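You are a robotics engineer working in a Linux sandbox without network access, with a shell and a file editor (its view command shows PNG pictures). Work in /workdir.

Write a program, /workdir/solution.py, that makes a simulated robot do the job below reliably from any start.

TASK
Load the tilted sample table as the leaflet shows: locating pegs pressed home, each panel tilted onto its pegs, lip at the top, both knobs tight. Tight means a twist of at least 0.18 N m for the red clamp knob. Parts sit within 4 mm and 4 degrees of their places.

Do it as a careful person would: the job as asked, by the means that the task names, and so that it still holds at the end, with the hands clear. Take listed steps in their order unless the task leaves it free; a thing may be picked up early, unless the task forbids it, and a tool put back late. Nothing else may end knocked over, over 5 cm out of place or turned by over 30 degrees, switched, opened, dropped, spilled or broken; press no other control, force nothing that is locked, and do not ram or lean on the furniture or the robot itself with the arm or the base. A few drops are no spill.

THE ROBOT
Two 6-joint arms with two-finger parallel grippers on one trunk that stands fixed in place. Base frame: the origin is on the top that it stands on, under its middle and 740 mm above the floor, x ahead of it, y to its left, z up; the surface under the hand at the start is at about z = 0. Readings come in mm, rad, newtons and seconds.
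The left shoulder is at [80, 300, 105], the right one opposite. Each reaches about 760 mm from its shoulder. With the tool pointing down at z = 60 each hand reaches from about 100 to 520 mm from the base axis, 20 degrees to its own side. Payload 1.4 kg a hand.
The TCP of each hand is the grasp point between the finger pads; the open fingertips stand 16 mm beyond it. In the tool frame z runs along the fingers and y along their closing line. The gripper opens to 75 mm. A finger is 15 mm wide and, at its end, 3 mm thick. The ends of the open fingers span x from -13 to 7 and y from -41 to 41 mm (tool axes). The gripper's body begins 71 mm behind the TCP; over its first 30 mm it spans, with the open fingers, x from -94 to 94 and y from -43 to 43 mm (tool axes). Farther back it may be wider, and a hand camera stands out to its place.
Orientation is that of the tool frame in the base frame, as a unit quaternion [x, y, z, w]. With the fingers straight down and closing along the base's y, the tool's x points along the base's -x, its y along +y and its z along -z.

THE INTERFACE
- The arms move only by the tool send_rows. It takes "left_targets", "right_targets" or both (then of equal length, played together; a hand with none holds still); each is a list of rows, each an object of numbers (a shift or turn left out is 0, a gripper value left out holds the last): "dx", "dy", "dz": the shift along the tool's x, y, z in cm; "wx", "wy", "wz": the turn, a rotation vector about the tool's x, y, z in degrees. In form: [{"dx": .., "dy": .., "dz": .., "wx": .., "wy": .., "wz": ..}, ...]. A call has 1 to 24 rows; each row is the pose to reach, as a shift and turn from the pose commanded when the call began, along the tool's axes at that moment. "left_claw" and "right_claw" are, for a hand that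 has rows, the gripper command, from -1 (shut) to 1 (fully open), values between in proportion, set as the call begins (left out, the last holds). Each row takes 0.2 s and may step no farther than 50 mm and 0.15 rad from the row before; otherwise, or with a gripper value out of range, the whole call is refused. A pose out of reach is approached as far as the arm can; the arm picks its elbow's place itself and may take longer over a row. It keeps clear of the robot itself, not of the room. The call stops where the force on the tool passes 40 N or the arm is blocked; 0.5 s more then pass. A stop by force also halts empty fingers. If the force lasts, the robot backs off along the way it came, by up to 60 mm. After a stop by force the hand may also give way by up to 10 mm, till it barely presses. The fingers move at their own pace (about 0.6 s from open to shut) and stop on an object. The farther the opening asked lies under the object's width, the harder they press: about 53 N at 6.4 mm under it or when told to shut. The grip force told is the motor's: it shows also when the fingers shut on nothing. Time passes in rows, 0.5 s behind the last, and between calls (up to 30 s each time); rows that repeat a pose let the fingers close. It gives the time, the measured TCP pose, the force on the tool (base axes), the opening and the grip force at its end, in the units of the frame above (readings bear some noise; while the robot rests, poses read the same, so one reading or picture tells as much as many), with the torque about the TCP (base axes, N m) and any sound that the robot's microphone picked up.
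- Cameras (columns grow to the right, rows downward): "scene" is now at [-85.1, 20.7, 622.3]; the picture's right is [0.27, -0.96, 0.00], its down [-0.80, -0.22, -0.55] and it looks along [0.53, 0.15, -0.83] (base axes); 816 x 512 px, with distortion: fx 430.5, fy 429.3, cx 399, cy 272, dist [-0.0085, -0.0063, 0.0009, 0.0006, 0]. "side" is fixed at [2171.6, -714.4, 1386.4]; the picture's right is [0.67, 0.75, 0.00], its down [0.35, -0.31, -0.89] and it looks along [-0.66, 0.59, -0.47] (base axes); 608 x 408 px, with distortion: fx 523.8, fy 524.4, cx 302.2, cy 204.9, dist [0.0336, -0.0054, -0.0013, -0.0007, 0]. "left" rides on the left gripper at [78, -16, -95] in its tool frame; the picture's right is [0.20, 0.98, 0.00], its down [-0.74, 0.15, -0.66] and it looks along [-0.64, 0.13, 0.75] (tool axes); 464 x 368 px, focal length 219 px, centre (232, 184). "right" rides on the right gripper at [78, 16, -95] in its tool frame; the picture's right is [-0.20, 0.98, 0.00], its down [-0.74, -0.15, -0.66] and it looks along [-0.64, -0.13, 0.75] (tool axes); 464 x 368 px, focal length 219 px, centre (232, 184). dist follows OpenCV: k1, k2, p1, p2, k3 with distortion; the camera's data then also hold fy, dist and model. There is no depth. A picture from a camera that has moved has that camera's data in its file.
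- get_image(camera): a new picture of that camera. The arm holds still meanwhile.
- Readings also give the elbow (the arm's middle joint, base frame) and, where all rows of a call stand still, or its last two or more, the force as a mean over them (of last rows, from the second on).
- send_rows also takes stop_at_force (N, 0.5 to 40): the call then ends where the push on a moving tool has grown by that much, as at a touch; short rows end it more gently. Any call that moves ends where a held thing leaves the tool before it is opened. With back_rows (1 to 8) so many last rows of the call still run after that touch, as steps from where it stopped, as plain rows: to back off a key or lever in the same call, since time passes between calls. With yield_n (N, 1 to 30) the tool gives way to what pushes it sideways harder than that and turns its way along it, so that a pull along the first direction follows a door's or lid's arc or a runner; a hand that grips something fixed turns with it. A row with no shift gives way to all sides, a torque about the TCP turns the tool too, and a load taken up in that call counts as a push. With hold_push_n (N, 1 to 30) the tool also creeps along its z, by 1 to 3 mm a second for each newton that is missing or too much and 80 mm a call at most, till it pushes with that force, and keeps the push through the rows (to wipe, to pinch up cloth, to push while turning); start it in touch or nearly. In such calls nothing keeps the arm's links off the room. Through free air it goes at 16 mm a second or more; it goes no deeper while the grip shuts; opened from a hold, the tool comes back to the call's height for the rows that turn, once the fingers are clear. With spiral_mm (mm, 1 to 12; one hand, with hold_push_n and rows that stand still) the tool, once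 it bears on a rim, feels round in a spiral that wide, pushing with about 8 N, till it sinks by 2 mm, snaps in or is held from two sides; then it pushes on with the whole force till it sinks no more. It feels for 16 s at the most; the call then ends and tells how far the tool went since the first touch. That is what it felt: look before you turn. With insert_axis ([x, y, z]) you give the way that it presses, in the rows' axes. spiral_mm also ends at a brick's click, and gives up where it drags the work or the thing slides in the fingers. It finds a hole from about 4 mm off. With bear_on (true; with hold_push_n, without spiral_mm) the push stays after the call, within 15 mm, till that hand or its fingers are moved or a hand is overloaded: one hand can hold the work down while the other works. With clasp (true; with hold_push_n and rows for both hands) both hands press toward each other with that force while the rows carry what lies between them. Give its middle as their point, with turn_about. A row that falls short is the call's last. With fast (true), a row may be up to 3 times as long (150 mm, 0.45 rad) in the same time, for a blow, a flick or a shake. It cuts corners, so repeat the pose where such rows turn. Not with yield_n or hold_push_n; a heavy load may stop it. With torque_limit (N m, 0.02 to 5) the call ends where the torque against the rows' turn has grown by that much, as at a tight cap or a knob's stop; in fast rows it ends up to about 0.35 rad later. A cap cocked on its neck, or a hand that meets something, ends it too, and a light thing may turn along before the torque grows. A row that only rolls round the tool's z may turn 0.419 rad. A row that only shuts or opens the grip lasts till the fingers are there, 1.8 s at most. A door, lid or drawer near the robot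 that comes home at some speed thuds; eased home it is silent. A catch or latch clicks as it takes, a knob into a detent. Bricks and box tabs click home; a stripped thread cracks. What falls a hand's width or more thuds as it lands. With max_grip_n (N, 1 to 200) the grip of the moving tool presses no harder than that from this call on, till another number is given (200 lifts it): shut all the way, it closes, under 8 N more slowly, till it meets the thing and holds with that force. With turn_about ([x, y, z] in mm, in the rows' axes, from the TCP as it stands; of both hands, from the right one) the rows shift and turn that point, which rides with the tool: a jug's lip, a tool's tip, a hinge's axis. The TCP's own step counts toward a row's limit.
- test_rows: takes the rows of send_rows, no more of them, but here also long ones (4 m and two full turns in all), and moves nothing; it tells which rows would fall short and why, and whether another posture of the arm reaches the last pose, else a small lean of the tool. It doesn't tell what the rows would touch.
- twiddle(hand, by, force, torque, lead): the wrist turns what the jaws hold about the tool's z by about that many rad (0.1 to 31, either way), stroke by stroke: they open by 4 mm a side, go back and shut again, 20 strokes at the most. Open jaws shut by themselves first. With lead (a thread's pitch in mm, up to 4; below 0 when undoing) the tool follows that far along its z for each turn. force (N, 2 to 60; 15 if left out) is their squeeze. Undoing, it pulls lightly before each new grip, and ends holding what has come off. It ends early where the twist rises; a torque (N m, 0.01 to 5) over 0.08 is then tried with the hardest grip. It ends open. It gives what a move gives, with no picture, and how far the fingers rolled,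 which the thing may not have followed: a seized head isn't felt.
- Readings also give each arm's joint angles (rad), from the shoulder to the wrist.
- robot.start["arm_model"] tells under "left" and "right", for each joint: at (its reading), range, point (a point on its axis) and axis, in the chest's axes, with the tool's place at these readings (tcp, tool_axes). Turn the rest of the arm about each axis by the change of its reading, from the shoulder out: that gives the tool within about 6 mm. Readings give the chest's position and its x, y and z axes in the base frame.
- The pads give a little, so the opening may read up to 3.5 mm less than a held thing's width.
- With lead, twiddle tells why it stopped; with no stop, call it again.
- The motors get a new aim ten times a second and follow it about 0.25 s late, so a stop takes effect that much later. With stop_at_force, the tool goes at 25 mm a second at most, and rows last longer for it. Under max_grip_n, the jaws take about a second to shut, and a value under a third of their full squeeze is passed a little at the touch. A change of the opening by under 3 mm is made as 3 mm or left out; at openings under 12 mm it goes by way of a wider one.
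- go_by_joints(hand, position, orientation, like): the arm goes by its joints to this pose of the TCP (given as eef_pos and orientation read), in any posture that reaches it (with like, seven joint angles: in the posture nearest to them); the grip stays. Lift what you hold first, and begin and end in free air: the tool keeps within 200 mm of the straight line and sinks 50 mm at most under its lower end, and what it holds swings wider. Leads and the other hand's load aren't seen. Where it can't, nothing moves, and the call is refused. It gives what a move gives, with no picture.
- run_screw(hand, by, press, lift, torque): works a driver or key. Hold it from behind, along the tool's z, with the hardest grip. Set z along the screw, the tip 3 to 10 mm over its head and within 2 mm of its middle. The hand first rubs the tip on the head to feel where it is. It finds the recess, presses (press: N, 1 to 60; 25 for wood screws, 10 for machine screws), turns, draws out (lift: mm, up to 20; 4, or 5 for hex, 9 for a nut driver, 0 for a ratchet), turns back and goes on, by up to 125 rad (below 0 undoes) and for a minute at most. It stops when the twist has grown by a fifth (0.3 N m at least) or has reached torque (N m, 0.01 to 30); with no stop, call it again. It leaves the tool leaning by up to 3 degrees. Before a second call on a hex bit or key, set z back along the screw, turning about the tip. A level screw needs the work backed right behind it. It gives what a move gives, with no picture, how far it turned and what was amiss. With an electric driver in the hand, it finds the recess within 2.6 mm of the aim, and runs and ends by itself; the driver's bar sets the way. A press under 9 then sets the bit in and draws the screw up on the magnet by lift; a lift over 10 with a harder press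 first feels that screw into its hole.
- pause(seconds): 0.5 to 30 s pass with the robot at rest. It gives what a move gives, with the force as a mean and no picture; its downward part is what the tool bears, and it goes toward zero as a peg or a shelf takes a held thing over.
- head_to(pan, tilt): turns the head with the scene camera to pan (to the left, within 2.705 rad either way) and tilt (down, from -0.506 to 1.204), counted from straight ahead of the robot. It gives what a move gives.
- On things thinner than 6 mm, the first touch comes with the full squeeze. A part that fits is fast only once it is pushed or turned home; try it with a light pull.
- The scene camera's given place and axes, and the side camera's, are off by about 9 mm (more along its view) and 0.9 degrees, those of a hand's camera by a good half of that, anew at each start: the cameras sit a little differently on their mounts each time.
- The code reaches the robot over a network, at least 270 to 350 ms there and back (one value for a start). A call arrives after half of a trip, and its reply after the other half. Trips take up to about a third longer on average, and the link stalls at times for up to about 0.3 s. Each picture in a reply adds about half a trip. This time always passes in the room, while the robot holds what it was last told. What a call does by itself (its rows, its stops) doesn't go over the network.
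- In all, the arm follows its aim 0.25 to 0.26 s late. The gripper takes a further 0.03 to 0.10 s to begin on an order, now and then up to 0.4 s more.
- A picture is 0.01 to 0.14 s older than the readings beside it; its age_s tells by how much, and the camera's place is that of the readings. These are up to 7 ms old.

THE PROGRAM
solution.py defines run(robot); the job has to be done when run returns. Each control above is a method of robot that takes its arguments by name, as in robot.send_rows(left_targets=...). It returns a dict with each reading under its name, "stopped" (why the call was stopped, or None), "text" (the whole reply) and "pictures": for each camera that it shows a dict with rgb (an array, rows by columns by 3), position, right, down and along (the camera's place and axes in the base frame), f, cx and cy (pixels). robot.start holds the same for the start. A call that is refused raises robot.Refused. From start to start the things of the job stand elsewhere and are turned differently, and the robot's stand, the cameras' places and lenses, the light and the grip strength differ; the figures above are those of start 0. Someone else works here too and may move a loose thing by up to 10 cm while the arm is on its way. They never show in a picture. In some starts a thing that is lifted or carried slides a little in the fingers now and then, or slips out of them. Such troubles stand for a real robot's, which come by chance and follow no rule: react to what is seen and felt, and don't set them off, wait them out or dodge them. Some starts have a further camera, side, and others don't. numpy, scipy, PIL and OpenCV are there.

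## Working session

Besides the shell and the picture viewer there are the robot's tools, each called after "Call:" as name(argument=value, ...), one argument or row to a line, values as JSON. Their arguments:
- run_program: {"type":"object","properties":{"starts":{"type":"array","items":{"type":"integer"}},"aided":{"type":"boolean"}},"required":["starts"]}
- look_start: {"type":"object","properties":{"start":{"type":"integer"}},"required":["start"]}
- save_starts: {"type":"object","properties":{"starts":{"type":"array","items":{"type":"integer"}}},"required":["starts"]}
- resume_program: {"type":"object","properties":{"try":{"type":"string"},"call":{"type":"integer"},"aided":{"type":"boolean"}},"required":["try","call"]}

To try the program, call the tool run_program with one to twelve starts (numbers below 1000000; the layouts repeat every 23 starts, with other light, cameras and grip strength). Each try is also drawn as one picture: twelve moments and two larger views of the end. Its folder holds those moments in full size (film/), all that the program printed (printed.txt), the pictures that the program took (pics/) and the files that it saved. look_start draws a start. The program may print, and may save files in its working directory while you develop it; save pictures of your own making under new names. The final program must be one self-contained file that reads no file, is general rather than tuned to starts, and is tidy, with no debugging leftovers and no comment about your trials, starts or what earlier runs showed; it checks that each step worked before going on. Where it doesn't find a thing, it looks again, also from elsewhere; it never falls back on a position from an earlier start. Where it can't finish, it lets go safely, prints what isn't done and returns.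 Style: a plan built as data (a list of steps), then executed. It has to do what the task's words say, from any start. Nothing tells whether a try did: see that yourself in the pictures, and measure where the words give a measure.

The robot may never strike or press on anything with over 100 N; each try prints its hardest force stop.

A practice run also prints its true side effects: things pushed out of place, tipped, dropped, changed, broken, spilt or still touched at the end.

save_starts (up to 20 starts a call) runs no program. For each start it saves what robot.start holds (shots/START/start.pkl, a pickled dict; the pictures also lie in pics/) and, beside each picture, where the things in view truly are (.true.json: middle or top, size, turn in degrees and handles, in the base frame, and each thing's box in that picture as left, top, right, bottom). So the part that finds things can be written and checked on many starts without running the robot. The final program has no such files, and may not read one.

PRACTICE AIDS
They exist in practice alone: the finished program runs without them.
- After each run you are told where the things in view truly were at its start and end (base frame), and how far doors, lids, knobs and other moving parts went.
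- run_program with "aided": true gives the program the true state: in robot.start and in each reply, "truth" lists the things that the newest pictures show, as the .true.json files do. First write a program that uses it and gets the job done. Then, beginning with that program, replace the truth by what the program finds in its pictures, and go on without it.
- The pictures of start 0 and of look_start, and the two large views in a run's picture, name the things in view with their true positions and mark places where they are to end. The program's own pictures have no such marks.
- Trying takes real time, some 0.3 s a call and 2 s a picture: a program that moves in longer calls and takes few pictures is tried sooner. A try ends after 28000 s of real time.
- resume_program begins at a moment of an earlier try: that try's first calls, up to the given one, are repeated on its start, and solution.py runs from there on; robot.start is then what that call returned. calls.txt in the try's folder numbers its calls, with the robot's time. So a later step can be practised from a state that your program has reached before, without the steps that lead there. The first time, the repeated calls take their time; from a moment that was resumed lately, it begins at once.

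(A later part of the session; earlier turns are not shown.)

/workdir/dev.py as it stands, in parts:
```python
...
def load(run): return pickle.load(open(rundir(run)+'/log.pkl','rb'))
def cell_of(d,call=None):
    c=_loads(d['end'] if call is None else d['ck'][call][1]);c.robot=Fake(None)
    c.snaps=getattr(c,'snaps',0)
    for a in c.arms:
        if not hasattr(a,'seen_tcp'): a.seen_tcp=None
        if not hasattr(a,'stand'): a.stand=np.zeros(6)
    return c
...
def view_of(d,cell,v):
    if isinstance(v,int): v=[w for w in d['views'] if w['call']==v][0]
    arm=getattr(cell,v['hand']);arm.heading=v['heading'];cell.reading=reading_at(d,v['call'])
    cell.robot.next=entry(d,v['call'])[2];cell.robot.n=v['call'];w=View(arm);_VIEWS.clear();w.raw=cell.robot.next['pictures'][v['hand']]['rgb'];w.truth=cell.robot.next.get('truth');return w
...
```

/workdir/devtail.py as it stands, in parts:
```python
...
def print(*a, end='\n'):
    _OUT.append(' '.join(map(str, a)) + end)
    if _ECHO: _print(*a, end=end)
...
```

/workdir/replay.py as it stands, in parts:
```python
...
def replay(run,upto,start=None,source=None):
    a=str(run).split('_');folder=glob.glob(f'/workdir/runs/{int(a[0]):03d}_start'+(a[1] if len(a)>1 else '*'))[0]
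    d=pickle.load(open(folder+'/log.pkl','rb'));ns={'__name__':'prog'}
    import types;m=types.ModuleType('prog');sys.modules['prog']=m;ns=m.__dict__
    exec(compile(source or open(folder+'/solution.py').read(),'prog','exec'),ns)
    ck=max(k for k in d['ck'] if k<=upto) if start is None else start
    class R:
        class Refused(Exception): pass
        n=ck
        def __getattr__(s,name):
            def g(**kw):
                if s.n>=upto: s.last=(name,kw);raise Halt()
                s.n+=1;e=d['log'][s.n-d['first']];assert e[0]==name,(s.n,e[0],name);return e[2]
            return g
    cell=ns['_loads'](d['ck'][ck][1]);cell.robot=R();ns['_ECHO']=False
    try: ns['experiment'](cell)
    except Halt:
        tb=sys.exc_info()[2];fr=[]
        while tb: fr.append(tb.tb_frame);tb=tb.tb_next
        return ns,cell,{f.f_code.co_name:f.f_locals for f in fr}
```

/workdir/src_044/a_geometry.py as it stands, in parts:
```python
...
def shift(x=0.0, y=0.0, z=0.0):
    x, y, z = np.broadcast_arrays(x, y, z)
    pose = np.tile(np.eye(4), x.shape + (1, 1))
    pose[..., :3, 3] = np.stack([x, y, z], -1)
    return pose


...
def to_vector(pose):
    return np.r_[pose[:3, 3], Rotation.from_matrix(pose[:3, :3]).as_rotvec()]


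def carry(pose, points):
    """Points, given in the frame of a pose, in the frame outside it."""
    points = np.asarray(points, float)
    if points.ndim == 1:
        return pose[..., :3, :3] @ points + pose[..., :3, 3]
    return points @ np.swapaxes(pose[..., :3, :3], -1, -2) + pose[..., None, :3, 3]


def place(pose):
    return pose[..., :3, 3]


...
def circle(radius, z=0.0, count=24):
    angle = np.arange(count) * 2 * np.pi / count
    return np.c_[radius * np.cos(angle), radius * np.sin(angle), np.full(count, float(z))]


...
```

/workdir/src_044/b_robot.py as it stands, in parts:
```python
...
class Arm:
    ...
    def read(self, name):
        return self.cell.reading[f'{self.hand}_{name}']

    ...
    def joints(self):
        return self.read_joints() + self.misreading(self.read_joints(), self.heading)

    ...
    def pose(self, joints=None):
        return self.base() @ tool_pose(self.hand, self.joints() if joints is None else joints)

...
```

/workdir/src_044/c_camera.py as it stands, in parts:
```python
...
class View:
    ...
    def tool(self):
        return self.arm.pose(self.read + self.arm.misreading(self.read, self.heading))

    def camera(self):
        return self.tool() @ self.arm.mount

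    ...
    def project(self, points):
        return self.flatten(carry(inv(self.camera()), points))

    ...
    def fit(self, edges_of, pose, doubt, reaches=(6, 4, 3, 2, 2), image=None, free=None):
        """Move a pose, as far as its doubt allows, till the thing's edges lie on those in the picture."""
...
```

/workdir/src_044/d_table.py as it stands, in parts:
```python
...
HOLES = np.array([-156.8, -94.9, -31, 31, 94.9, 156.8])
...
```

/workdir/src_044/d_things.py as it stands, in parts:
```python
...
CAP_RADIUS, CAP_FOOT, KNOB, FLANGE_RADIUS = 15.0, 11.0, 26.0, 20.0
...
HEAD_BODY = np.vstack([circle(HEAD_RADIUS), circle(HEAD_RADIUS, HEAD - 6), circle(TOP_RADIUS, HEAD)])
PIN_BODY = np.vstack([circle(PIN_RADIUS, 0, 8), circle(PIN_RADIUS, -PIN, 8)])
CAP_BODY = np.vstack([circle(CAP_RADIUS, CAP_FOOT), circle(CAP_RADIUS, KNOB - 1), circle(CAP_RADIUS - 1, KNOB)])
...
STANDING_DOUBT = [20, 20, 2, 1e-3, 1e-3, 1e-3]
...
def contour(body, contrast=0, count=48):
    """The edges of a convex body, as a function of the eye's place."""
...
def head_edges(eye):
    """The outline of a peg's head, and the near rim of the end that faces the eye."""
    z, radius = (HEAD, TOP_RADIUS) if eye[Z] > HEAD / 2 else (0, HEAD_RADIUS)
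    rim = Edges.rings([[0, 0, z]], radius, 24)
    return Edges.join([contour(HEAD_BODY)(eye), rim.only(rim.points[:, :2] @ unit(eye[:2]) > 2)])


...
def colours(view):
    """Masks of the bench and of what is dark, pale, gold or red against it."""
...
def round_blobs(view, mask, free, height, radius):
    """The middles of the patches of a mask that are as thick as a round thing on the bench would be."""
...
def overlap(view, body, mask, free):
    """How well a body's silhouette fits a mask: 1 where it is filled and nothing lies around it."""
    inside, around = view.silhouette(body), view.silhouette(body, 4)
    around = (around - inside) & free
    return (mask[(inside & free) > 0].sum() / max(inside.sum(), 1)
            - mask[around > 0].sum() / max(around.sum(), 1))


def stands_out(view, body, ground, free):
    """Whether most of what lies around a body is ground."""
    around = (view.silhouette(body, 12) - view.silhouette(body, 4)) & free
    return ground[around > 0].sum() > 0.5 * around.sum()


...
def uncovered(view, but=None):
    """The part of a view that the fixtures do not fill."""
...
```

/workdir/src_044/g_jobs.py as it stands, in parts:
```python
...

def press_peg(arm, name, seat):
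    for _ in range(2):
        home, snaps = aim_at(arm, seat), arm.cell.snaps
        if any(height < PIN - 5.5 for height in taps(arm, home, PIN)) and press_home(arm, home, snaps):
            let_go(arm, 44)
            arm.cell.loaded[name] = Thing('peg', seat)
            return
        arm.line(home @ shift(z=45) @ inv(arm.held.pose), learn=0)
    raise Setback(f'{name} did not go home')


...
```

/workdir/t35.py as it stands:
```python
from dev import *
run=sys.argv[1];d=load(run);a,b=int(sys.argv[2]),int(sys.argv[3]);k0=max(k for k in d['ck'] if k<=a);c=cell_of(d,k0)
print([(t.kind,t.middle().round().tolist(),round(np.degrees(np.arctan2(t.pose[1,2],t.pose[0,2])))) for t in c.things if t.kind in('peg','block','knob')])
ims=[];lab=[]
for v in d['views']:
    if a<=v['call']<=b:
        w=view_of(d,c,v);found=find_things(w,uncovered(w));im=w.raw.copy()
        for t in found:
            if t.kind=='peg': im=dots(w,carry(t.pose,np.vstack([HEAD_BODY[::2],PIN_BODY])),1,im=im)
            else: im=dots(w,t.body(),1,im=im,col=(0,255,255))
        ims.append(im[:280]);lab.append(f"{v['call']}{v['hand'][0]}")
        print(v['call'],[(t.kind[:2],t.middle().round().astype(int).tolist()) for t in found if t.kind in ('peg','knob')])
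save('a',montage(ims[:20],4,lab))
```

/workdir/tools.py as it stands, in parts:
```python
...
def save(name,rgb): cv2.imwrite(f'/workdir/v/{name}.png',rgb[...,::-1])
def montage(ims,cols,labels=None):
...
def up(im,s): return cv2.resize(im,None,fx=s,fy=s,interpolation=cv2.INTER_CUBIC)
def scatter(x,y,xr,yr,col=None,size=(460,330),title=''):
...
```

View /workdir/v/a.png

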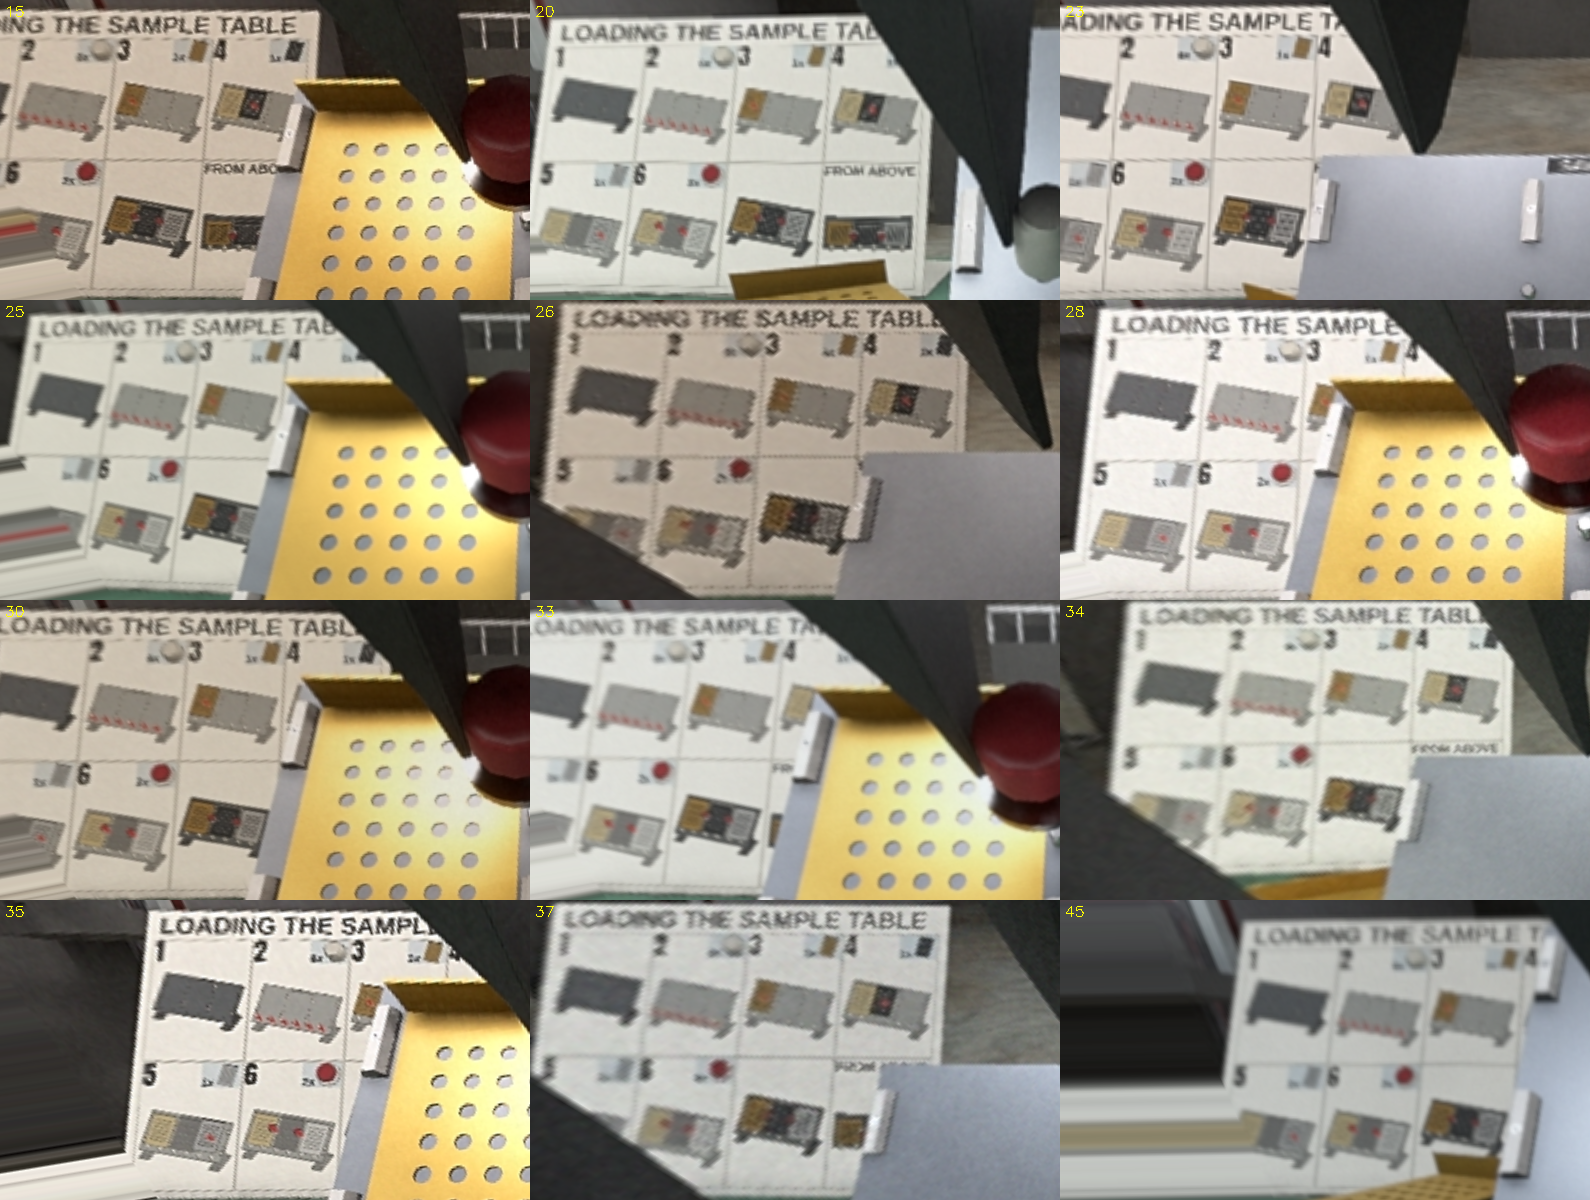

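```bash
cd /workdir && sec(){ awk -v p="$2" '/^---/{f=index($0,p)>0} f' runs/044_start$1/out.txt | cut -c1-${3:-900}; }; sec 34 "peg 3" 1500; sec 35 "peg 2"; sec 35 "right knob" 400; sec 26 "peg 3"; sec 26 "peg 1"; sec 28 "peg 1"; sec 30 "start the left"
```

```text
--- press peg 3 home call 122 t 254.6 real 349
held 39 0.91 [-0.4  0.3  0.2  0.   0.2  0. ] handover 51 0.88 [-0.26  0.83  0.72]
held 31 0.97 [-2.   0.1 -2.3 -0.  -0.3 -0. ] table 133 0.89 [-1.3 -1.   0.2] 0: -3.6 -0.9 13.6 > 13.3; 1: -2.5 -1.0 13.9 > 12.8; 2: 0.1 0.7 14.0 > 12.7; 3: -0.7 -0.5 13.5 > 13.3; 4: -0.2 -0.5 13.8 > 12.7; 5: 3.2 5.3 13.8 > 12.8; 6: -2.7 -1.0 14.1 > 13.1; 7: -2.3 -1.8 13.5 > 13.1; 8: 0.7 -2.0 13.4 > 13.1; 9: 4.7 0.3 14.2 > 12.9; 10: 5.8 5.2 13.2 > 12.8; 11: 0.6 3.3 13.7 > 12.4; 12: -4.4 -0.4 13.2 > 12.7; 13: -4.2 -1.5 14.0 > 13.0; 14: -2.3 -3.7 14.0 > 13.0; 15: 1.4 -3.1 14.2 > 13.0; held 30 0.97 [ 0.2 -0.1 -0.5 -0.   0.4 -0. ] table 133 0.9 [-0.7 -1.   0.2] 0: -4.9 0.3 13.4 > 12.3; 1: -3.9 -1.1 13.5 > 12.5; 2: -1.2 -0.7 13.4 > 12.3; 3: 0.7 -0.7 13.2 > 12.3; 4: 0.3 -0.7 13.7 > 12.0; 5: 3.6 3.3 13.5 > 12.7; 6: 0.1 1.2 13.1 > 11.9; 7: -3.9 -1.4 13.2 > 12.4; 8: -0.7 -2.6 13.2 > 12.5; 9: 2.2 0.1 13.2 > 12.2; 10: 4.2 2.1 13.6 > 12.4; 11: -2.3 2.8 12.9 > 12.1; 12: -1.1 2.2 12.8 > 12.3; 13: -4.8 -1.0 12.7 > 11.8; 14: -2.1 -3.5 13.2 > 12.1; 15: 1.5 -2.2 13.5 > 12.0; Setback in "press peg 3 home": peg 3 did not go home.
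put peg [231. 176.  11.]
held 43 0.93 [-0.4  0.5  1.  -0.   0.3  0. ] handover 49 0.84 [-0.31  3.44  0.61]
SLIP? 3.35 held 27 0.9 [ 4.3 -0.3 -7.5  0.   1.3  0. ] table 213 0.83 [-0.2 -0.4 -0.3] 0: 1.4 -0.2 6.9 > 1.8; 18 [ 3.2 -0.6 -7.1] 4 right [ 4.4 -1.4 -6.8]
--- press peg 2 home call 194 t 387.1 real 523
put peg [276.  48.  10.]
Setback in "press peg 2 home": the left hand cannot get at the peg.
put peg [224.  70.   9.]
Setback in "press peg 2 home": the right hand cannot get at the peg.
held 44 1.0 [-0.1  0.   0.1 -0.   0.3  0. ] handover 54 0.93 [-0.69 -1.16  2.29]
held 26 0.93 [ 2.1 -0.1  0.1  0.   0.1 -0. ] table 199 0.89 [-0.6 -1.8  0. ] 0: 1.2 0.4 14.5 > 13.8; 1: -0.6 -1.1 12.8 > 9.0; 2: 0.5 1.5 15.2 > 13.1; 3: -1.5 -3.5 14.2 > 13.4; 4: 3.7 3.3 14.4 > 13.5; 5: 0.4 0.3 14.2 > 13.7; 6: -1.7 2.3 14.3 > 13.5; 7: -2.1 -4.4 13.9 > 13.1; 8: 1.4 -0.2 14.3 > 12.9; 9: 2.9 -0.9 14.6 > 13.6; 10: 2.5 3.7 14.4 > 13.5; 11: -1.6 0.2 13.8 > 13.5; 12: -1.4 3.3 14.6 > 13.1; 13: -3.8 -1.5 14.1 > 13.5; 14: -7.0 -7.8 14.4 > 11.6; 15: 4.4 0.6 14.5 > 13.3; held 25 0.89 [ 0.4 -0.1 -0.4  0.  -0.2 -0. ] table 199 0.9 [-0.5 -1.5  0.4] 0: 3.1 1.4 13.4 > 12.8; 1: -0.3 -1.8 10.5 > 5.9; 18 [ 1.3 -3.6 -3.3] 5 right [ 2.5 -1.6 -1.4]
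--- start the right knob call 574 t 1183.9 real 1512
Setback in "start the right knob": the knob does not lie as it was seen.
Setback in "start the right knob": the knob does not lie as it was seen.
put knob [ 374. -383.   19.]
held 26 1.0 [ 0.3  0.1  1.  -0.  -0.1 -0. ] table 100 0.85 [ 0.2 -0.1  0. ] 0: -2.1 0.8 1.5 > 0.9; rise 1.7; --- tighten the right knob call 615 t 1263.2 real 1613
table 66 0.8 [ 0.1  0.1 -0.1] . . . . . . . . . . . . . . . (0.40 0.44) tight 25 2.0
ALL DONE 1456.5
setbacks: ['"press peg 2 home": the left hand cannot get at the peg.', '"press peg 2 home": the right hand cannot get at the peg.', '"start the right knob": the knob does not lie as it was seen.', '"start the right knob": the knob does not lie as it was seen.'] DONE
--- press peg 3 home call 134 t 285.4 real 382
SLIP? 12.07 held 49 0.84 [-11.5   1.2  -0.1  -0.  -45.3  -0. ] Setback in "press peg 3 home": no room to hand the peg over.
put peg [194. 100.  10.]
held 44 0.98 [-0.6  0.3 -0.6 -0.  -0.2  0. ] handover 49 0.84 [-0.65 -0.35  2.37]
held 25 1.0 [ 1.3 -0.   0.1  0.   0.5 -0. ] table 123 0.88 [ 0.2  0.5 -0.5] 0: -2.4 -1.9 15.8 > 15.0; 1: 0.2 -0.9 15.3 > 14.9; 2: 0.5 1.1 11.5 > 6.8; 18 [0.  1.7 0. ] 4 right [-1.5  1.3  1.2]
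--- press peg 1 home call 227 t 490.6 real 645
put peg [ 338. -396.   13.]
SLIP? 10.19 held 58 1.0 [ -7.1  -0.4  -1.5   0.  -32.    0. ] held 49 0.84 [-0.3  0.2  0.1 -0.   0.1 -0. ] handover 57 0.97 [-4.01 -3.48  0.28]
Setback in "press peg 1 home": the left hand cannot get at the peg.
put peg [215.  -0.   8.]
held 40 0.91 [ 0.  -0.1 -0.1  0.   0.7 -0. ] handover 58 1.0 [-1.78 -0.17 -0.51]
held 25 0.89 [ 0.1 -0.1 -1.6  0.  -0.4 -0. ] table 117 0.93 [-0.3  0.3  0.5] 0: -5.4 1.2 12.3 > 13.8; 1: -0.2 -0.4 7.8 > 6.2; 18 [0.1 1.1 3.5] 5 25 [-2.   0.7 -1.7] 6 left [-0.5  0.2 -0.3]
--- press peg 1 home call 225 t 477.0 real 628
Setback in "press peg 1 home": the left arm was stopped: out of reach.
Setback in "press peg 1 home": the peg does not lie as it was seen.
put peg [115. -69.  11.]
held 39 0.85 [-0.9 -0.2  1.1  0.   0.4  0. ] handover 57 0.98 [ 0.42 -1.57  2.12]
held 28 0.9 [ 0.2 -0.2 -2.1 -0.  -0.3 -0. ] table 117 0.86 [ 0.1 -0.3  0.4] 0: -3.7 -1.8 13.6 > 14.1; 1: -1.5 -0.0 7.8 > 6.2; 18 [-1.2 -0.5  4.3] 5 25 [-0.8 -0.3 -0.2] 6 left [-0.1 -0.3  0.5]
--- start the left knob call 367 t 755.5 real 1001
Setback in "start the left knob": the fingers missed the knob.
Setback in "start the left knob": the knob does not lie as it was seen.
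put knob [128.  70.  19.]
held 24 1.0 [-0.4  0.2 -0.9 -0.   0.2 -0. ] table 68 0.88 [ 0.3 -0.2  0.6] 0: -5.0 -1.1 0.6 > 0.7; rise 12.4; 1: -0.8 -0.5 -0.8 > -1.1; rise 1.7; --- tighten the left knob call 418 t 864.8 real 1145
table 59 0.88 [-0.7  0.4 -0.4] . . . . . . . . . . . . . (0.15 0.32) (0.51 0.59) tight 33 2.0
```

```bash
cd /workdir && export OMP_NUM_THREADS=1 && cat show.py calls.py; python3 - <<'E'
from dev import *
d=load('44_34');print([(v['call'],v['hand'][0]) for v in d['views'] if 122<=v['call']<=330],[(k,v[0]) for k,v in d['ck'].items()][7:11])
E
```

```text
"""show.py RUN first last [scale]: the pictures of a run"""
from dev import *
d=load(sys.argv[1]);vs=d['views'][int(sys.argv[2]):(int(sys.argv[3]) or None)];s=float(sys.argv[4]) if len(sys.argv)>4 else 1
ims=[up(entry(d,v['call'])[2]['pictures'][v['hand']]['rgb'],s) for v in vs]
save('a',montage(ims,min(len(ims),int(1900/464/s)),[f"{v['call']}{v['hand'][0]}" for v in vs]))
"""calls.py RUN a b"""
from dev import *
d=load(sys.argv[1])
for c in range(int(sys.argv[2]),int(sys.argv[3])+1):
    n,kw,r=entry(d,c)
    if 'time' not in r: print(c,n,kw);continue
    h='left' if 'left_targets' in kw or kw.get('hand')=='left' else 'right'
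    extra=[l for l in r['text'].split('\n') if not l.startswith(('left_','right_','chest','head pan','time')) and 'joints allow' not in l]
    print(c,n,h[0],r['time'],len(kw.get(h+'_targets',[])),{k:(np.round(v,2).tolist() if not isinstance(v,str) else v) for k,v in kw.items() if 'targets' not in k},r[h+'_eef_pos'],'F',r[h+'_ft_force'],r.get(h+'_mean force',''),'w',r[h+'_gripper_width'],extra)
[(126, 'l'), (134, 'l'), (137, 'r'), (147, 'r'), (198, 'r'), (255, 'r'), (260, 'l'), (263, 'l'), (269, 'l'), (271, 'r'), (280, 'r'), (289, 'r'), (301, 'r'), (304, 'r'), (312, 'r'), (314, 'l'), (324, 'l')] [(122, 'press peg 3 home'), (287, 'press peg 2 home'), (335, 'press peg 1 home'), (382, 'tilt the gold panel onto its pegs')]
```

```bash
cd /workdir && export OMP_NUM_THREADS=1 && cat > t42.py <<'E'
from replay import *
import cv2
from tools import *
import sys
ims=[];lab=[]
for run,call in [a.split(':') for a in sys.argv[1:]]:
    call=int(call);ns,cell,fr=replay(run,call);arm=fr['press_peg']['arm'];w=ns['_VIEWS'][-1];home=fr['press_peg']['home'];globals().update({k:ns[k] for k in 'carry circle inv HEAD_BODY PIN_BODY head_edges place to_vector HOLES shift'.split()})
    d=pickle.load(open(glob.glob(f'/workdir/runs/0{run.replace("_","_start")}')[0]+'/log.pkl','rb'));raw=d['log'][call-d['first']][2]['pictures'][arm.hand]['rgb']
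    P=w.tool()@arm.held.pose;print(run,call,to_vector(arm.held.pose@ns['turn'](1,np.pi))*[1,1,1,57,57,57],np.degrees(arm.joints()).round())
    s=5;im=up(raw,s);c=w.project(place(P)).astype(int)
    for pts,col in ((carry(P,head_edges(place(inv(inv(w.camera())@P))).points),(255,0,0)),(carry(P,PIN_BODY),(0,0,255)),(carry(home,circle(3.85)),(255,0,255))):
        for p in (w.project(pts)+.5)*s-.5: cv2.circle(im,(int(p[0]),int(p[1])),1,col,-1)
    ims.append(im[max(0,(c[1]-85)*s):(c[1]+55)*s,(c[0]-60)*s:(c[0]+60)*s]);lab.append(f'{run}:{call}')
save('a',montage(ims,3,lab))
E
python3 t42.py 44_34:147 44_34:198 44_34:280
```

```text
44_34 147 [ 2.32  0.06 25.77  0.   -0.05  0.  ] [ 80.  39.  73.  57. 134. -84.]
44_34 198 [ 2.16  0.01 26.25  0.    0.36  0.  ] [ 81.  41.  72.  58. 135. -83.]
44_34 280 [-3.9  -0.26 32.8  -0.    1.43 -0.  ] [ 72.  32.  71.  58. 133.  85.]
```

View /workdir/v/a.png

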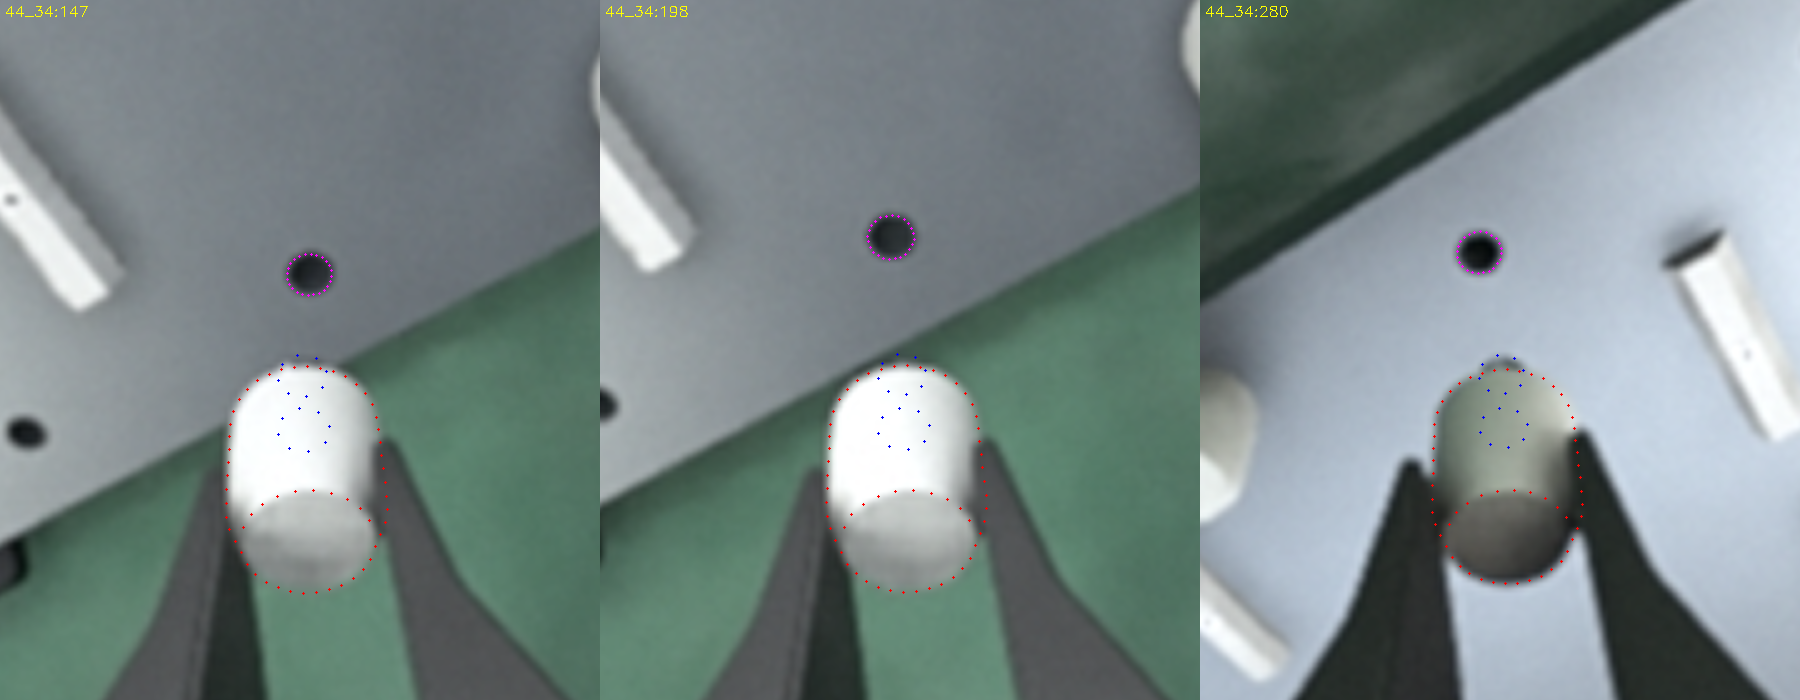

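```bash
cd /workdir && export OMP_NUM_THREADS=1 && cat > t43.py <<'E'
import glob,re,sys
from tools import *
ent=[];miss=[];first=[];H=[]
TAPS=np.vstack([np.zeros((4,2))]+[r*np.c_[np.cos(np.arange(n)*2*np.pi/n),np.sin(np.arange(n)*2*np.pi/n)] for r,n in((1.5,5),(2.8,7))])
err=[]
for f in sum([glob.glob(f'runs/{int(r):03d}_*/out.txt') for r in sys.argv[1:]],[]):
    for p in open(f).read().split('--- '):
        if not p.startswith('press'): continue
        for seg in p.split('table ')[1:]:
            t=np.array([list(map(float,m)) for m in re.findall(r'(\d+): (\S+) (\S+) (\S+) > ([-\d.]+);',seg)])
            if len(t): err+= [(k,*(xy-TAPS[int(k)])) for k,xy in zip(t[:,0],t[:,1:3]) if k<16]
            if len(t) and t[-1,4]<8.5:
                ent.append(t[-1,1:3]);miss+=list(t[:-1,1:3]-t[-1,1:3]);H.append(('left' in seg.split('\n')[0],int(p[10])))
ent=np.array(ent);miss=np.array(miss);err=np.array(err);H=np.array(H)
print(len(ent),ent.mean(0),ent.std(0),np.percentile(np.linalg.norm(ent,axis=1),[50,80,95,100]),np.histogram(np.linalg.norm(miss,axis=1),np.arange(0,5,.5))[0])
for k in range(8): print(k,(err[:,0]==k).sum(),np.sqrt((err[err[:,0]==k,1:]**2).mean(0)))
save('a',montage([scatter(*ent.T,(-7,7),(-7,7),H[:,0],(460,460),'entry'),scatter(*miss.T,(-7,7),(-7,7),None,(460,460),'miss rel')],2))
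E
python3 t43.py 43 44
```

```text
137 [-0.085  0.031] [0.9   0.716] [0.9   1.414 2.091 3.324] [ 6  7  6 32 33 36 28 21  7]
0 144 [2.573 1.431]
1 98 [1.488 1.131]
2 64 [1.101 0.916]
3 29 [0.704 1.125]
4 20 [1.296 1.1  ]
5 17 [1.66  1.601]
6 10 [0.974 0.876]
7 6 [1.453 1.55 ]
```

View /workdir/v/a.png

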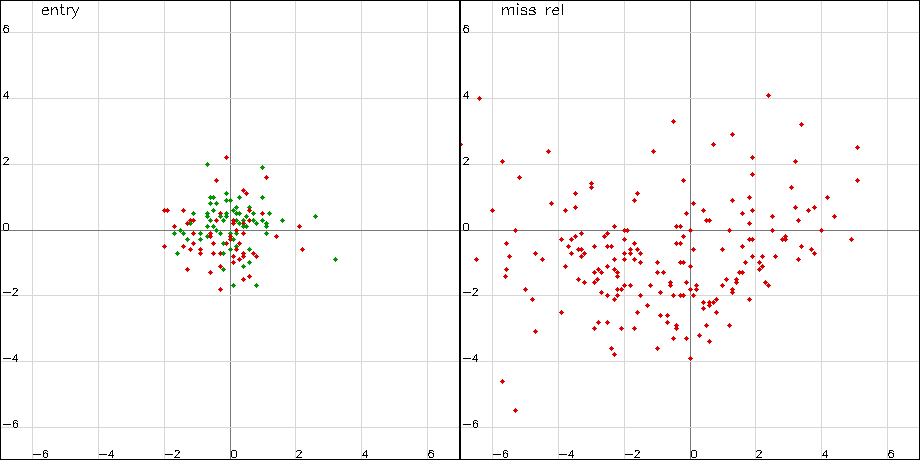

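```bash
cd /workdir && export OMP_NUM_THREADS=1 && grep -h -A12 "^--- press" runs/04[34]_*/out.txt | grep -v rise | grep -o "> [-0-9.]*;" | tr -d '>;' | python3 -c "
import sys,numpy as np
h=np.array([float(x) for x in sys.stdin]);print(list(zip(range(-2,18),np.histogram(h,np.arange(-2,19))[0].tolist())))"; grep -h -o "SLIP? [0-9.]* held [^]]*]" runs/044_*/out.txt | awk '$2>1.15' ; python3 calls.py 44_28 226 236 | cut -c1-420
```

```text
[(-2, 0), (-1, 0), (0, 0), (1, 1), (2, 1), (3, 3), (4, 9), (5, 30), (6, 41), (7, 40), (8, 25), (9, 27), (10, 40), (11, 53), (12, 63), (13, 74), (14, 19), (15, 2), (16, 0), (17, 0)]
SLIP? 14.53 held 306 0.88 [ 3.4  0.3 -4.4  0.3  0.1  0.5]
SLIP? 1.21 held 20 0.77 [ 0.7 -0.1 -0.   0.   0.2  0. ]
SLIP? 3.81 held 218 0.65 [ 0.9  0.1 -3.7  0.3  0.7  0.8]
SLIP? 12.07 held 49 0.84 [-11.5   1.2  -0.1  -0.  -45.3  -0. ]
SLIP? 10.19 held 58 1.0 [ -7.1  -0.4  -1.5   0.  -32.    0. ]
SLIP? 1.48 held 23 0.77 [-0.2  0.3 -1.8  0.  -0.4 -0. ]
SLIP? 1.38 held 22 0.76 [-0.2  0.1 -1.8  0.  -0.3 -0. ]
SLIP? 2.39 held 22 0.85 [ 6.7  0.1 -5.2 -0.   1.   0. ]
SLIP? 5.96 held 267 0.78 [ 2.6 -0.1 -3.8  0.2  0.2  0.2]
SLIP? 17.15 held 298 0.93 [ 1.9 -0.1  3.5 -0.1  0.   1.1]
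SLIP? 1.77 held 25 0.86 [ 3.6  0.  -4.9  0.   0.2  0. ]
SLIP? 1.53 held 24 0.83 [ 4.4 -0.3 -6.6  0.   1.4  0. ]
SLIP? 3.35 held 27 0.9 [ 4.3 -0.3 -7.5  0.   1.3  0. ]
SLIP? 3.81 held 210 0.64 [ 3.7  0.1 -1.3  0.2 -0.2  0.5]
SLIP? 3.13 held 203 0.64 [-1.  -0.1 -5.4 -0.3  0.8  0.1]
SLIP? 1.19 held 265 0.83 [ 0.1  0.   0.4  0.   0.1 -0.1]
SLIP? 1.66 held 28 0.9 [ 3.1 -0.3 -5.2 -0.   1.6  0. ]
SLIP? 1.69 held 26 0.9 [ 3.   0.4 -4.8 -0.   1.6  0. ]
SLIP? 1.27 held 227 0.71 [-0.1 -0.3  0.4 -0.3  0.8  0.3]
SLIP? 13.56 held 287 0.97 [-3.5  0.6 -2.   0.8  0.2 -0.8]
226 send_rows l 481.2 16 {'left_claw': 1.0} [273.7, 61.2, 125.5] F [-1.5, 5.0, -3.3]  w 75.0 []
227 send_rows l 485.3 16 {'left_claw': 1.0} [80.4, -86.4, 86.8] F [-0.5, 4.5, -1.5]  w 75.0 []
228 get_image {'camera': 'left'}
229 send_rows l 488.7 4 {'left_claw': -0.15} [75.1, -86.4, 62.7] F [-0.1, 0.3, 1.9]  w 31.6 ["left hand out of reach, approached as far as the arm can: row 4 (row 4: the arm would meet the robot's body; short by 9.0 mm and 0.0 rad)"]
230 send_rows l 490.4 3 {'max_grip_n': 200, 'left_claw': 0.17} [74.5, -86.2, 61.6] F [0.6, 0.5, 1.0] [0.53, 0.78, 1.58] w 43.7 []
231 send_rows r 491.9 3 {'max_grip_n': 200, 'right_claw': 0.17} [231.0, -447.0, 276.5] F [0.1, -0.1, -0.2] [0.55, -0.15, -0.82] w 44.5 []
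232 send_rows l 496.8 20 {} [357.9, 176.8, 192.0] F [3.2, -2.3, 3.2]  w 43.7 []
233 send_rows l 501.7 20 {} [245.9, 449.9, 295.3] F [0.5, 0.8, 3.3]  w 43.7 []
234 send_rows r 506.4 19 {'right_claw': 1.0} [287.5, -227.8, 171.6] F [0.5, -0.9, 0.7]  w 75.0 []
235 send_rows r 511.1 19 {'right_claw': 1.0} [102.7, -77.1, 76.2] F [1.6, -0.7, 1.8]  w 75.0 []
236 get_image {'camera': 'right'}
```

```bash
cd /workdir && grep -E "SLIP\? (1\.[5-9]|[2-9]|1[0-9])[0-9.]* held [0-9]{2} " runs/04[34]_*/out.txt | grep table | sed 's/runs.//;s/.out.txt//' | cut -c1-700; echo; grep -h -E "(left|right) \[" runs/044_*/out.txt | sed -E 's/.*(left|right) \[/\1 /;s/\]//' | python3 -c "
import sys,numpy as np
a=[l.split() for l in sys.stdin]
for h in('left','right'):
    v=np.array([x[1:] for x in a if x[0]==h],float);print(h,len(v),np.median(v,0),np.percentile(v,[10,90],axis=0).round(1).tolist())"
```

```text
043_start21:SLIP? 2.98 held 14 0.93 [ 3.3 -0.3 -1.8  0.  -0.3 -0. ] table 194 0.85 [-0.1  0.7 -0.6] 0: -2.1 -0.3 10.6 > 10.8; 1: -0.8 -1.2 10.6 > 10.7; 2: -1.0 -0.8 10.4 > 10.4; 3: -0.8 -0.4 10.2 > 10.4; 4: 0.3 -1.4 10.5 > 10.5; 5: 1.2 0.5 7.1 > 4.0; 18 [0.9 0.3 0.6]  25 [ 1.   0.6 -4.1] snap left [ 0.8  1.8 -3.4]
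043_start27:SLIP? 2.15 held 12 0.67 [  3.7   0.2  -0.8  -0.  -32.8  -0. ] table 146 0.85 [ 1.1  0.2 -0.6] 0: 0.8 -1.7 8.2 > 7.2; 18 [ 2.5 -2.   5.8]  25 [ 8.  -2.1  0.7]  32 [14.8 -2.4 -7.5]  26 [14.9 -3.1 -7.8]  32 [15.  -2.6 -8.6]  left [11.9 -2.2 -3.6]
043_start27:SLIP? 3.15 held 18 0.9 [  1.7   0.1   1.9  -0.  -33.4  -0. ] table 191 0.76 [ 0.8  0.5 -0.1] 0: 2.1 -1.2 11.8 > 10.8; 1: 1.8 0.9 11.9 > 10.8; 2: 0.4 0.4 11.9 > 11.0; 3: 0.5 0.6 11.8 > 10.7; 4: 0.3 -0.6 11.8 > 10.8; 5: -0.7 0.4 11.9 > 10.7; 6: -1.4 1.4 11.6 > 10.7; 7: -0.3 -1.3 11.7 > 10.9; 8: 1.2 -1.5 11.6 > 10.7; 9: 3.6 0.6 11.7 > 9.9; 10: 1.3 1.8 11.4 > 10.1; 11: 0.5 1.7 11.6 > 10.7; 12: -3.0 1.4 11.6 > 10.8; 13: -3.1 0.5 11.5 > 10.2; 14: -2.4 -2.7 12.0 > 10.4; 15: 4.9 -3.5 11.3 > 9.8; held 19 0.95 [-0.3  0.2 -0.5 -0.  -0.2 -0. ] table 70 0.67 [-0.6 -0.8 -0.5] 0: -0.2 -0.7 11.1 > 10.2; 1: -0.8 -0.7 10.9 > 9.8; 2: 0.5 0.3 11.0 > 9.9; 3: -0.8 0.2 10.8 > 9.9; 4: 3.9 0.2 11.1 > 10.
043_start27:SLIP? 2.85 held 15 0.71 [  3.5   0.3  -1.2  -0.  -32.9  -0. ] table 166 0.78 [0.4 0.5 0. ] 0: 3.2 -0.9 8.6 > 7.7; 18 [ 4.9 -1.1  6.1]  25 [ 6.6 -1.6  5.1]  32 [18.8 -3.2 -6.2]  26 [18.1 -1.4 -6.6]  32 [-0.6  2.4 11.6]  left [14.1 -1.8 -4. ]
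044_start33:SLIP? 2.39 held 22 0.85 [ 6.7  0.1 -5.2 -0.   1.   0. ] table 108 0.82 [ 0.  -1.   0.5] 0: -2.1 -0.3 11.3 > 11.6; 1: 0.1 0.3 11.1 > 11.3; 2: -1.3 0.1 11.2 > 11.2; 3: -0.3 -0.9 11.1 > 11.0; 4: 2.6 0.4 6.9 > 4.4; 18 [1.9 0.8 1.5] 5 25 [ 2.1  0.2 -3.1] 6 left [ 2.6  0.  -2.6]
044_start34:SLIP? 1.77 held 25 0.86 [ 3.6  0.  -4.9  0.   0.2  0. ] table 73 0.79 [0.2 0.5 0.5] 0: 0.6 -1.4 6.6 > 4.8; 18 [ 2.2 -1.7 -0.2] 0 25 [ 2.7 -1.1 -4.7] 1 right [ 1.4 -0.1 -3.5]
044_start34:SLIP? 1.53 held 24 0.83 [ 4.4 -0.3 -6.6  0.   1.4  0. ] table 154 0.9 [ 0.  -0.2  0.1] 0: 2.2 -0.6 7.4 > 3.2; 18 [ 3.5  0.  -3.3] 2 25 [ 3.7 -1.1 -8.9] 3 right [ 4.7 -0.7 -7.4]
044_start34:SLIP? 3.35 held 27 0.9 [ 4.3 -0.3 -7.5  0.   1.3  0. ] table 213 0.83 [-0.2 -0.4 -0.3] 0: 1.4 -0.2 6.9 > 1.8; 18 [ 3.2 -0.6 -7.1] 4 right [ 4.4 -1.4 -6.8]
044_start37:SLIP? 1.66 held 28 0.9 [ 3.1 -0.3 -5.2 -0.   1.6  0. ] table 138 0.84 [ 0.7 -0.5 -0.3] 0: 1.0 0.5 7.6 > 4.1; 18 [ 1.4 -2.  -1.9] 2 25 [ 2.2 -3.3 -7.4] 3 right [ 3.8 -1.6 -6. ]
044_start45:SLIP? 1.69 held 26 0.9 [ 3.   0.4 -4.8 -0.   1.6  0. ] table 119 0.88 [-0.  -0.3 -0.3] 0: 1.1 0.1 9.0 > 6.0; 18 [2.4 2.  0.4] 3 25 [ 3.1  3.1 -5.2] 4 left [ 2.6  0.4 -4. ]

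left 36 [ 0.1   0.15 -0.35] [[-0.5, -0.7, -1.8], [0.9, 1.0, 0.6]]
right 36 [ 1.1  -0.75 -1.4 ] [[-0.6, -1.7, -3.6], [3.2, 0.8, 0.4]]
```

```bash
cd /workdir && export OMP_NUM_THREADS=1 && python3 t35.py 44_35 574 600; python3 calls.py 44_35 575 603 | cut -c1-200
```

```text
[('block', [228.0, -199.0, 22.0], 149), ('knob', [712.0, -394.0, 19.0], 168)]
577 []
579 []
581 [('kn', [711, -394, 18])]
596 [('kn', [374, -383, 19])]
598 [('kn', [376, -381, 22])]
575 send_rows l 1187.9 15 {} [232.1, 441.5, 280.3] F [2.9, -1.1, -1.1]  w 44.4 []
576 send_rows r 1192.2 17 {'right_claw': 1.0} [658.6, -381.1, 69.6] F [-9.3, 0.8, -0.6]  w 75.2 []
577 get_image {'camera': 'right'}
578 send_rows r 1194.7 3 {'right_claw': 1.0} [660.7, -383.8, 69.7] F [-1.0, 0.3, 0.5]  w 75.2 []
579 get_image {'camera': 'right'}
580 send_rows r 1197.3 4 {'right_claw': 1.0} [658.9, -394.5, 67.2] F [-8.9, 2.4, -1.1]  w 75.2 []
581 get_image {'camera': 'right'}
582 send_rows r 1200.2 5 {'right_claw': 0.39} [683.3, -399.2, 44.4] F [-12.1, 3.8, -1.8]  w 52.0 []
583 send_rows r 1201.4 2 {} [683.2, -402.6, 44.3] F [-5.2, 1.1, -0.6]  w 52.0 []
584 send_rows r 1203.2 5 {} [697.4, -394.3, 30.9] F [-10.5, 2.6, 0.6]  w 52.0 []
585 send_rows r 1204.5 2 {} [696.0, -395.6, 27.7] F [-13.7, 3.1, -0.1]  w 52.0 []
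586 send_rows r 1205.7 2 {} [695.1, -395.4, 26.5] F [-10.3, 1.5, -1.4]  w 52.0 []
587 send_rows r 1207.0 2 {} [698.8, -395.9, 32.1] F [5.5, -2.1, 1.1]  w 52.0 []
588 send_rows r 1208.6 3 {'max_grip_n': 200, 'right_claw': -1.0} [700.5, -397.0, 31.0] F [-0.7, -0.6, 0.9] [1.23, -0.59, 1.0] w 29.6 []
589 send_rows r 1210.3 4 {} [695.8, -398.7, 60.6] F [-7.3, 2.3, -2.1]  w 29.6 []
590 send_rows r 1216.8 19 {} [368.1, -378.4, 68.0] F [6.5, 0.2, 0.1]  w 29.6 []
591 send_rows r 1218.4 4 {} [368.6, -377.6, 37.1] F [-0.2, 0.6, 2.9]  w 29.6 []
592 send_rows r 1219.8 3 {} [368.0, -377.4, 27.6] F [0.8, -0.3, 2.9]  w 29.6 []
593 send_rows r 1221.5 3 {'max_grip_n': 200, 'right_claw': 0.22} [367.2, -377.8, 24.4] F [-1.1, -1.4, 0.8] [0.59, 0.25, 1.01] w 45.6 []
594 send_rows r 1223.3 5 {} [366.9, -339.9, 57.4] F [-4.3, -2.4, -0.8]  w 45.6 []
595 send_rows r 1225.4 3 {'max_grip_n': 200, 'right_claw': 1.0} [367.1, -340.5, 57.4] F [0.2, 0.4, -0.1] [0.09, 0.18, -0.18] w 74.8 []
596 get_image {'camera': 'right'}
597 send_rows r 1229.2 11 {'right_claw': 1.0} [369.6, -384.1, 82.2] F [-1.8, 2.5, 0.8]  w 74.8 []
598 get_image {'camera': 'right'}
599 send_rows r 1231.6 4 {'right_claw': 0.39} [368.7, -379.9, 45.9] F [-2.5, 0.3, 1.6]  w 51.6 []
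600 send_rows r 1232.9 2 {} [370.6, -379.9, 45.5] F [-0.7, 1.1, -1.2]  w 51.6 []
601 send_rows r 1234.5 4 {} [369.6, -381.2, 26.5] F [3.7, -1.1, 2.5]  w 51.6 []
602 send_rows r 1235.8 2 {} [369.8, -381.2, 26.5] F [3.2, -1.1, 1.0]  w 51.6 []
603 send_rows r 1237.4 3 {'max_grip_n': 200, 'right_claw': -1.0} [369.8, -381.0, 26.5] F [3.3, -1.9, -1.0] [3.54, -1.2, 0.15] w 30.0 []
```

View /workdir/v/a.png

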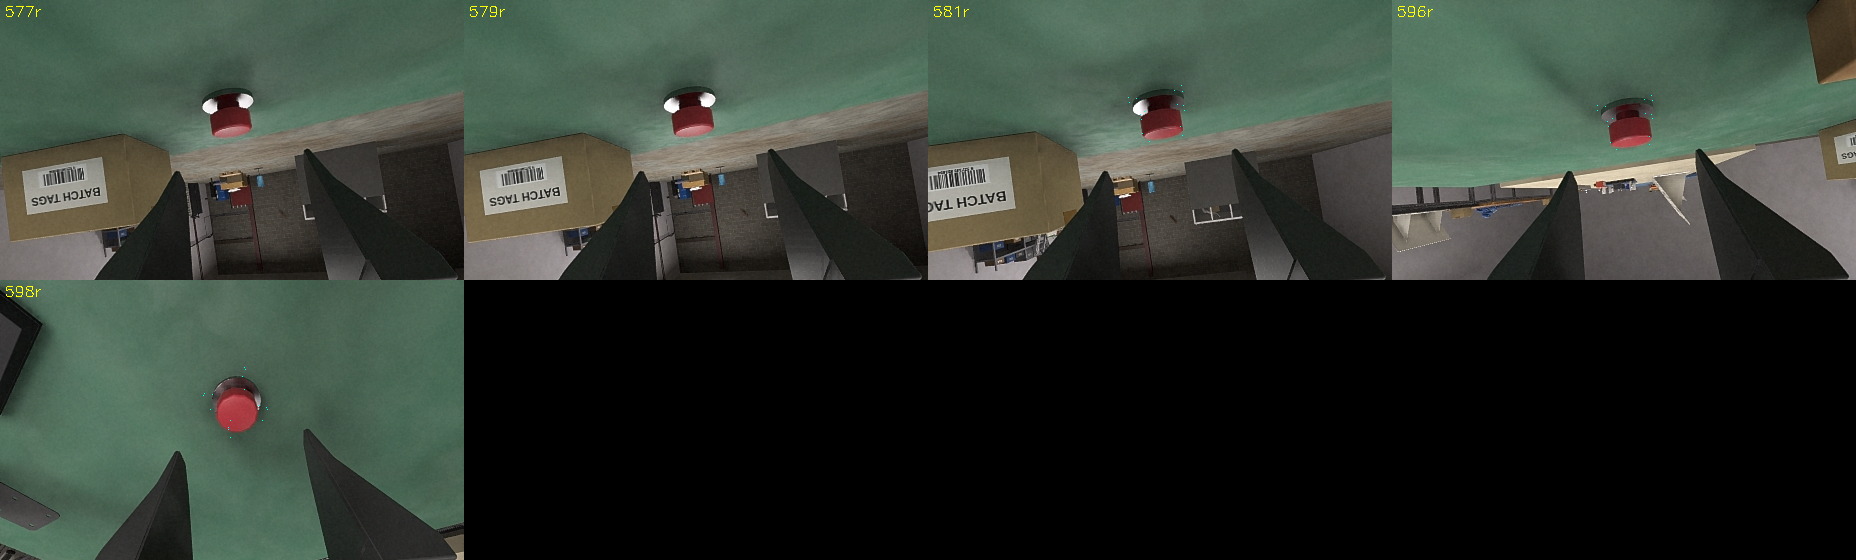

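```bash
cd /workdir && export OMP_NUM_THREADS=1 && cat > t44.py <<'E'
from dev import *
d=load('44_35');c=cell_of(d,574)
for call in (577,579,581,596,598):
    w=view_of(d,c,call);masks=colours(w);free=uncovered(w);red=w.rgb[...,0]-w.rgb[...,1]
    for _,p in round_blobs(w,masks['knob'],free,KNOB-8,CAP_RADIUS):
      for doubt,reach in ((STANDING_DOUBT,(6,4,3,2,2)),([20,20,5,1e-3,1e-3,1e-3],(9,6,4,3,2,2))):
        f=w.fit(contour(CAP_BODY,-1),shift(*p[:2]),doubt,reach,image=red,free=free)
        print(call,p.round(),place(f.pose).round(1),f.agreeing,round(overlap(w,carry(f.pose,CAP_BODY),masks['knob'],free),2),stands_out(w,carry(f.pose,np.vstack([CAP_BODY, circle(FLANGE_RADIUS)])),masks['bench']|masks['black'],free))
E
python3 t44.py
```

```text
581 [ 709. -393.   18.] [ 710.7 -394.1    0.3] 41 0.89 True
581 [ 709. -393.   18.] [ 710.4 -394.1    0.3] 42 0.88 True
596 [ 374. -383.   18.] [ 374.1 -382.8    1.1] 38 0.92 True
596 [ 374. -383.   18.] [ 374.1 -382.4    1.2] 40 0.91 True
598 [ 375. -383.   18.] [ 376.  -381.     3.6] 48 0.94 True
598 [ 375. -383.   18.] [ 376.4 -380.4    5.2] 48 0.95 True
```

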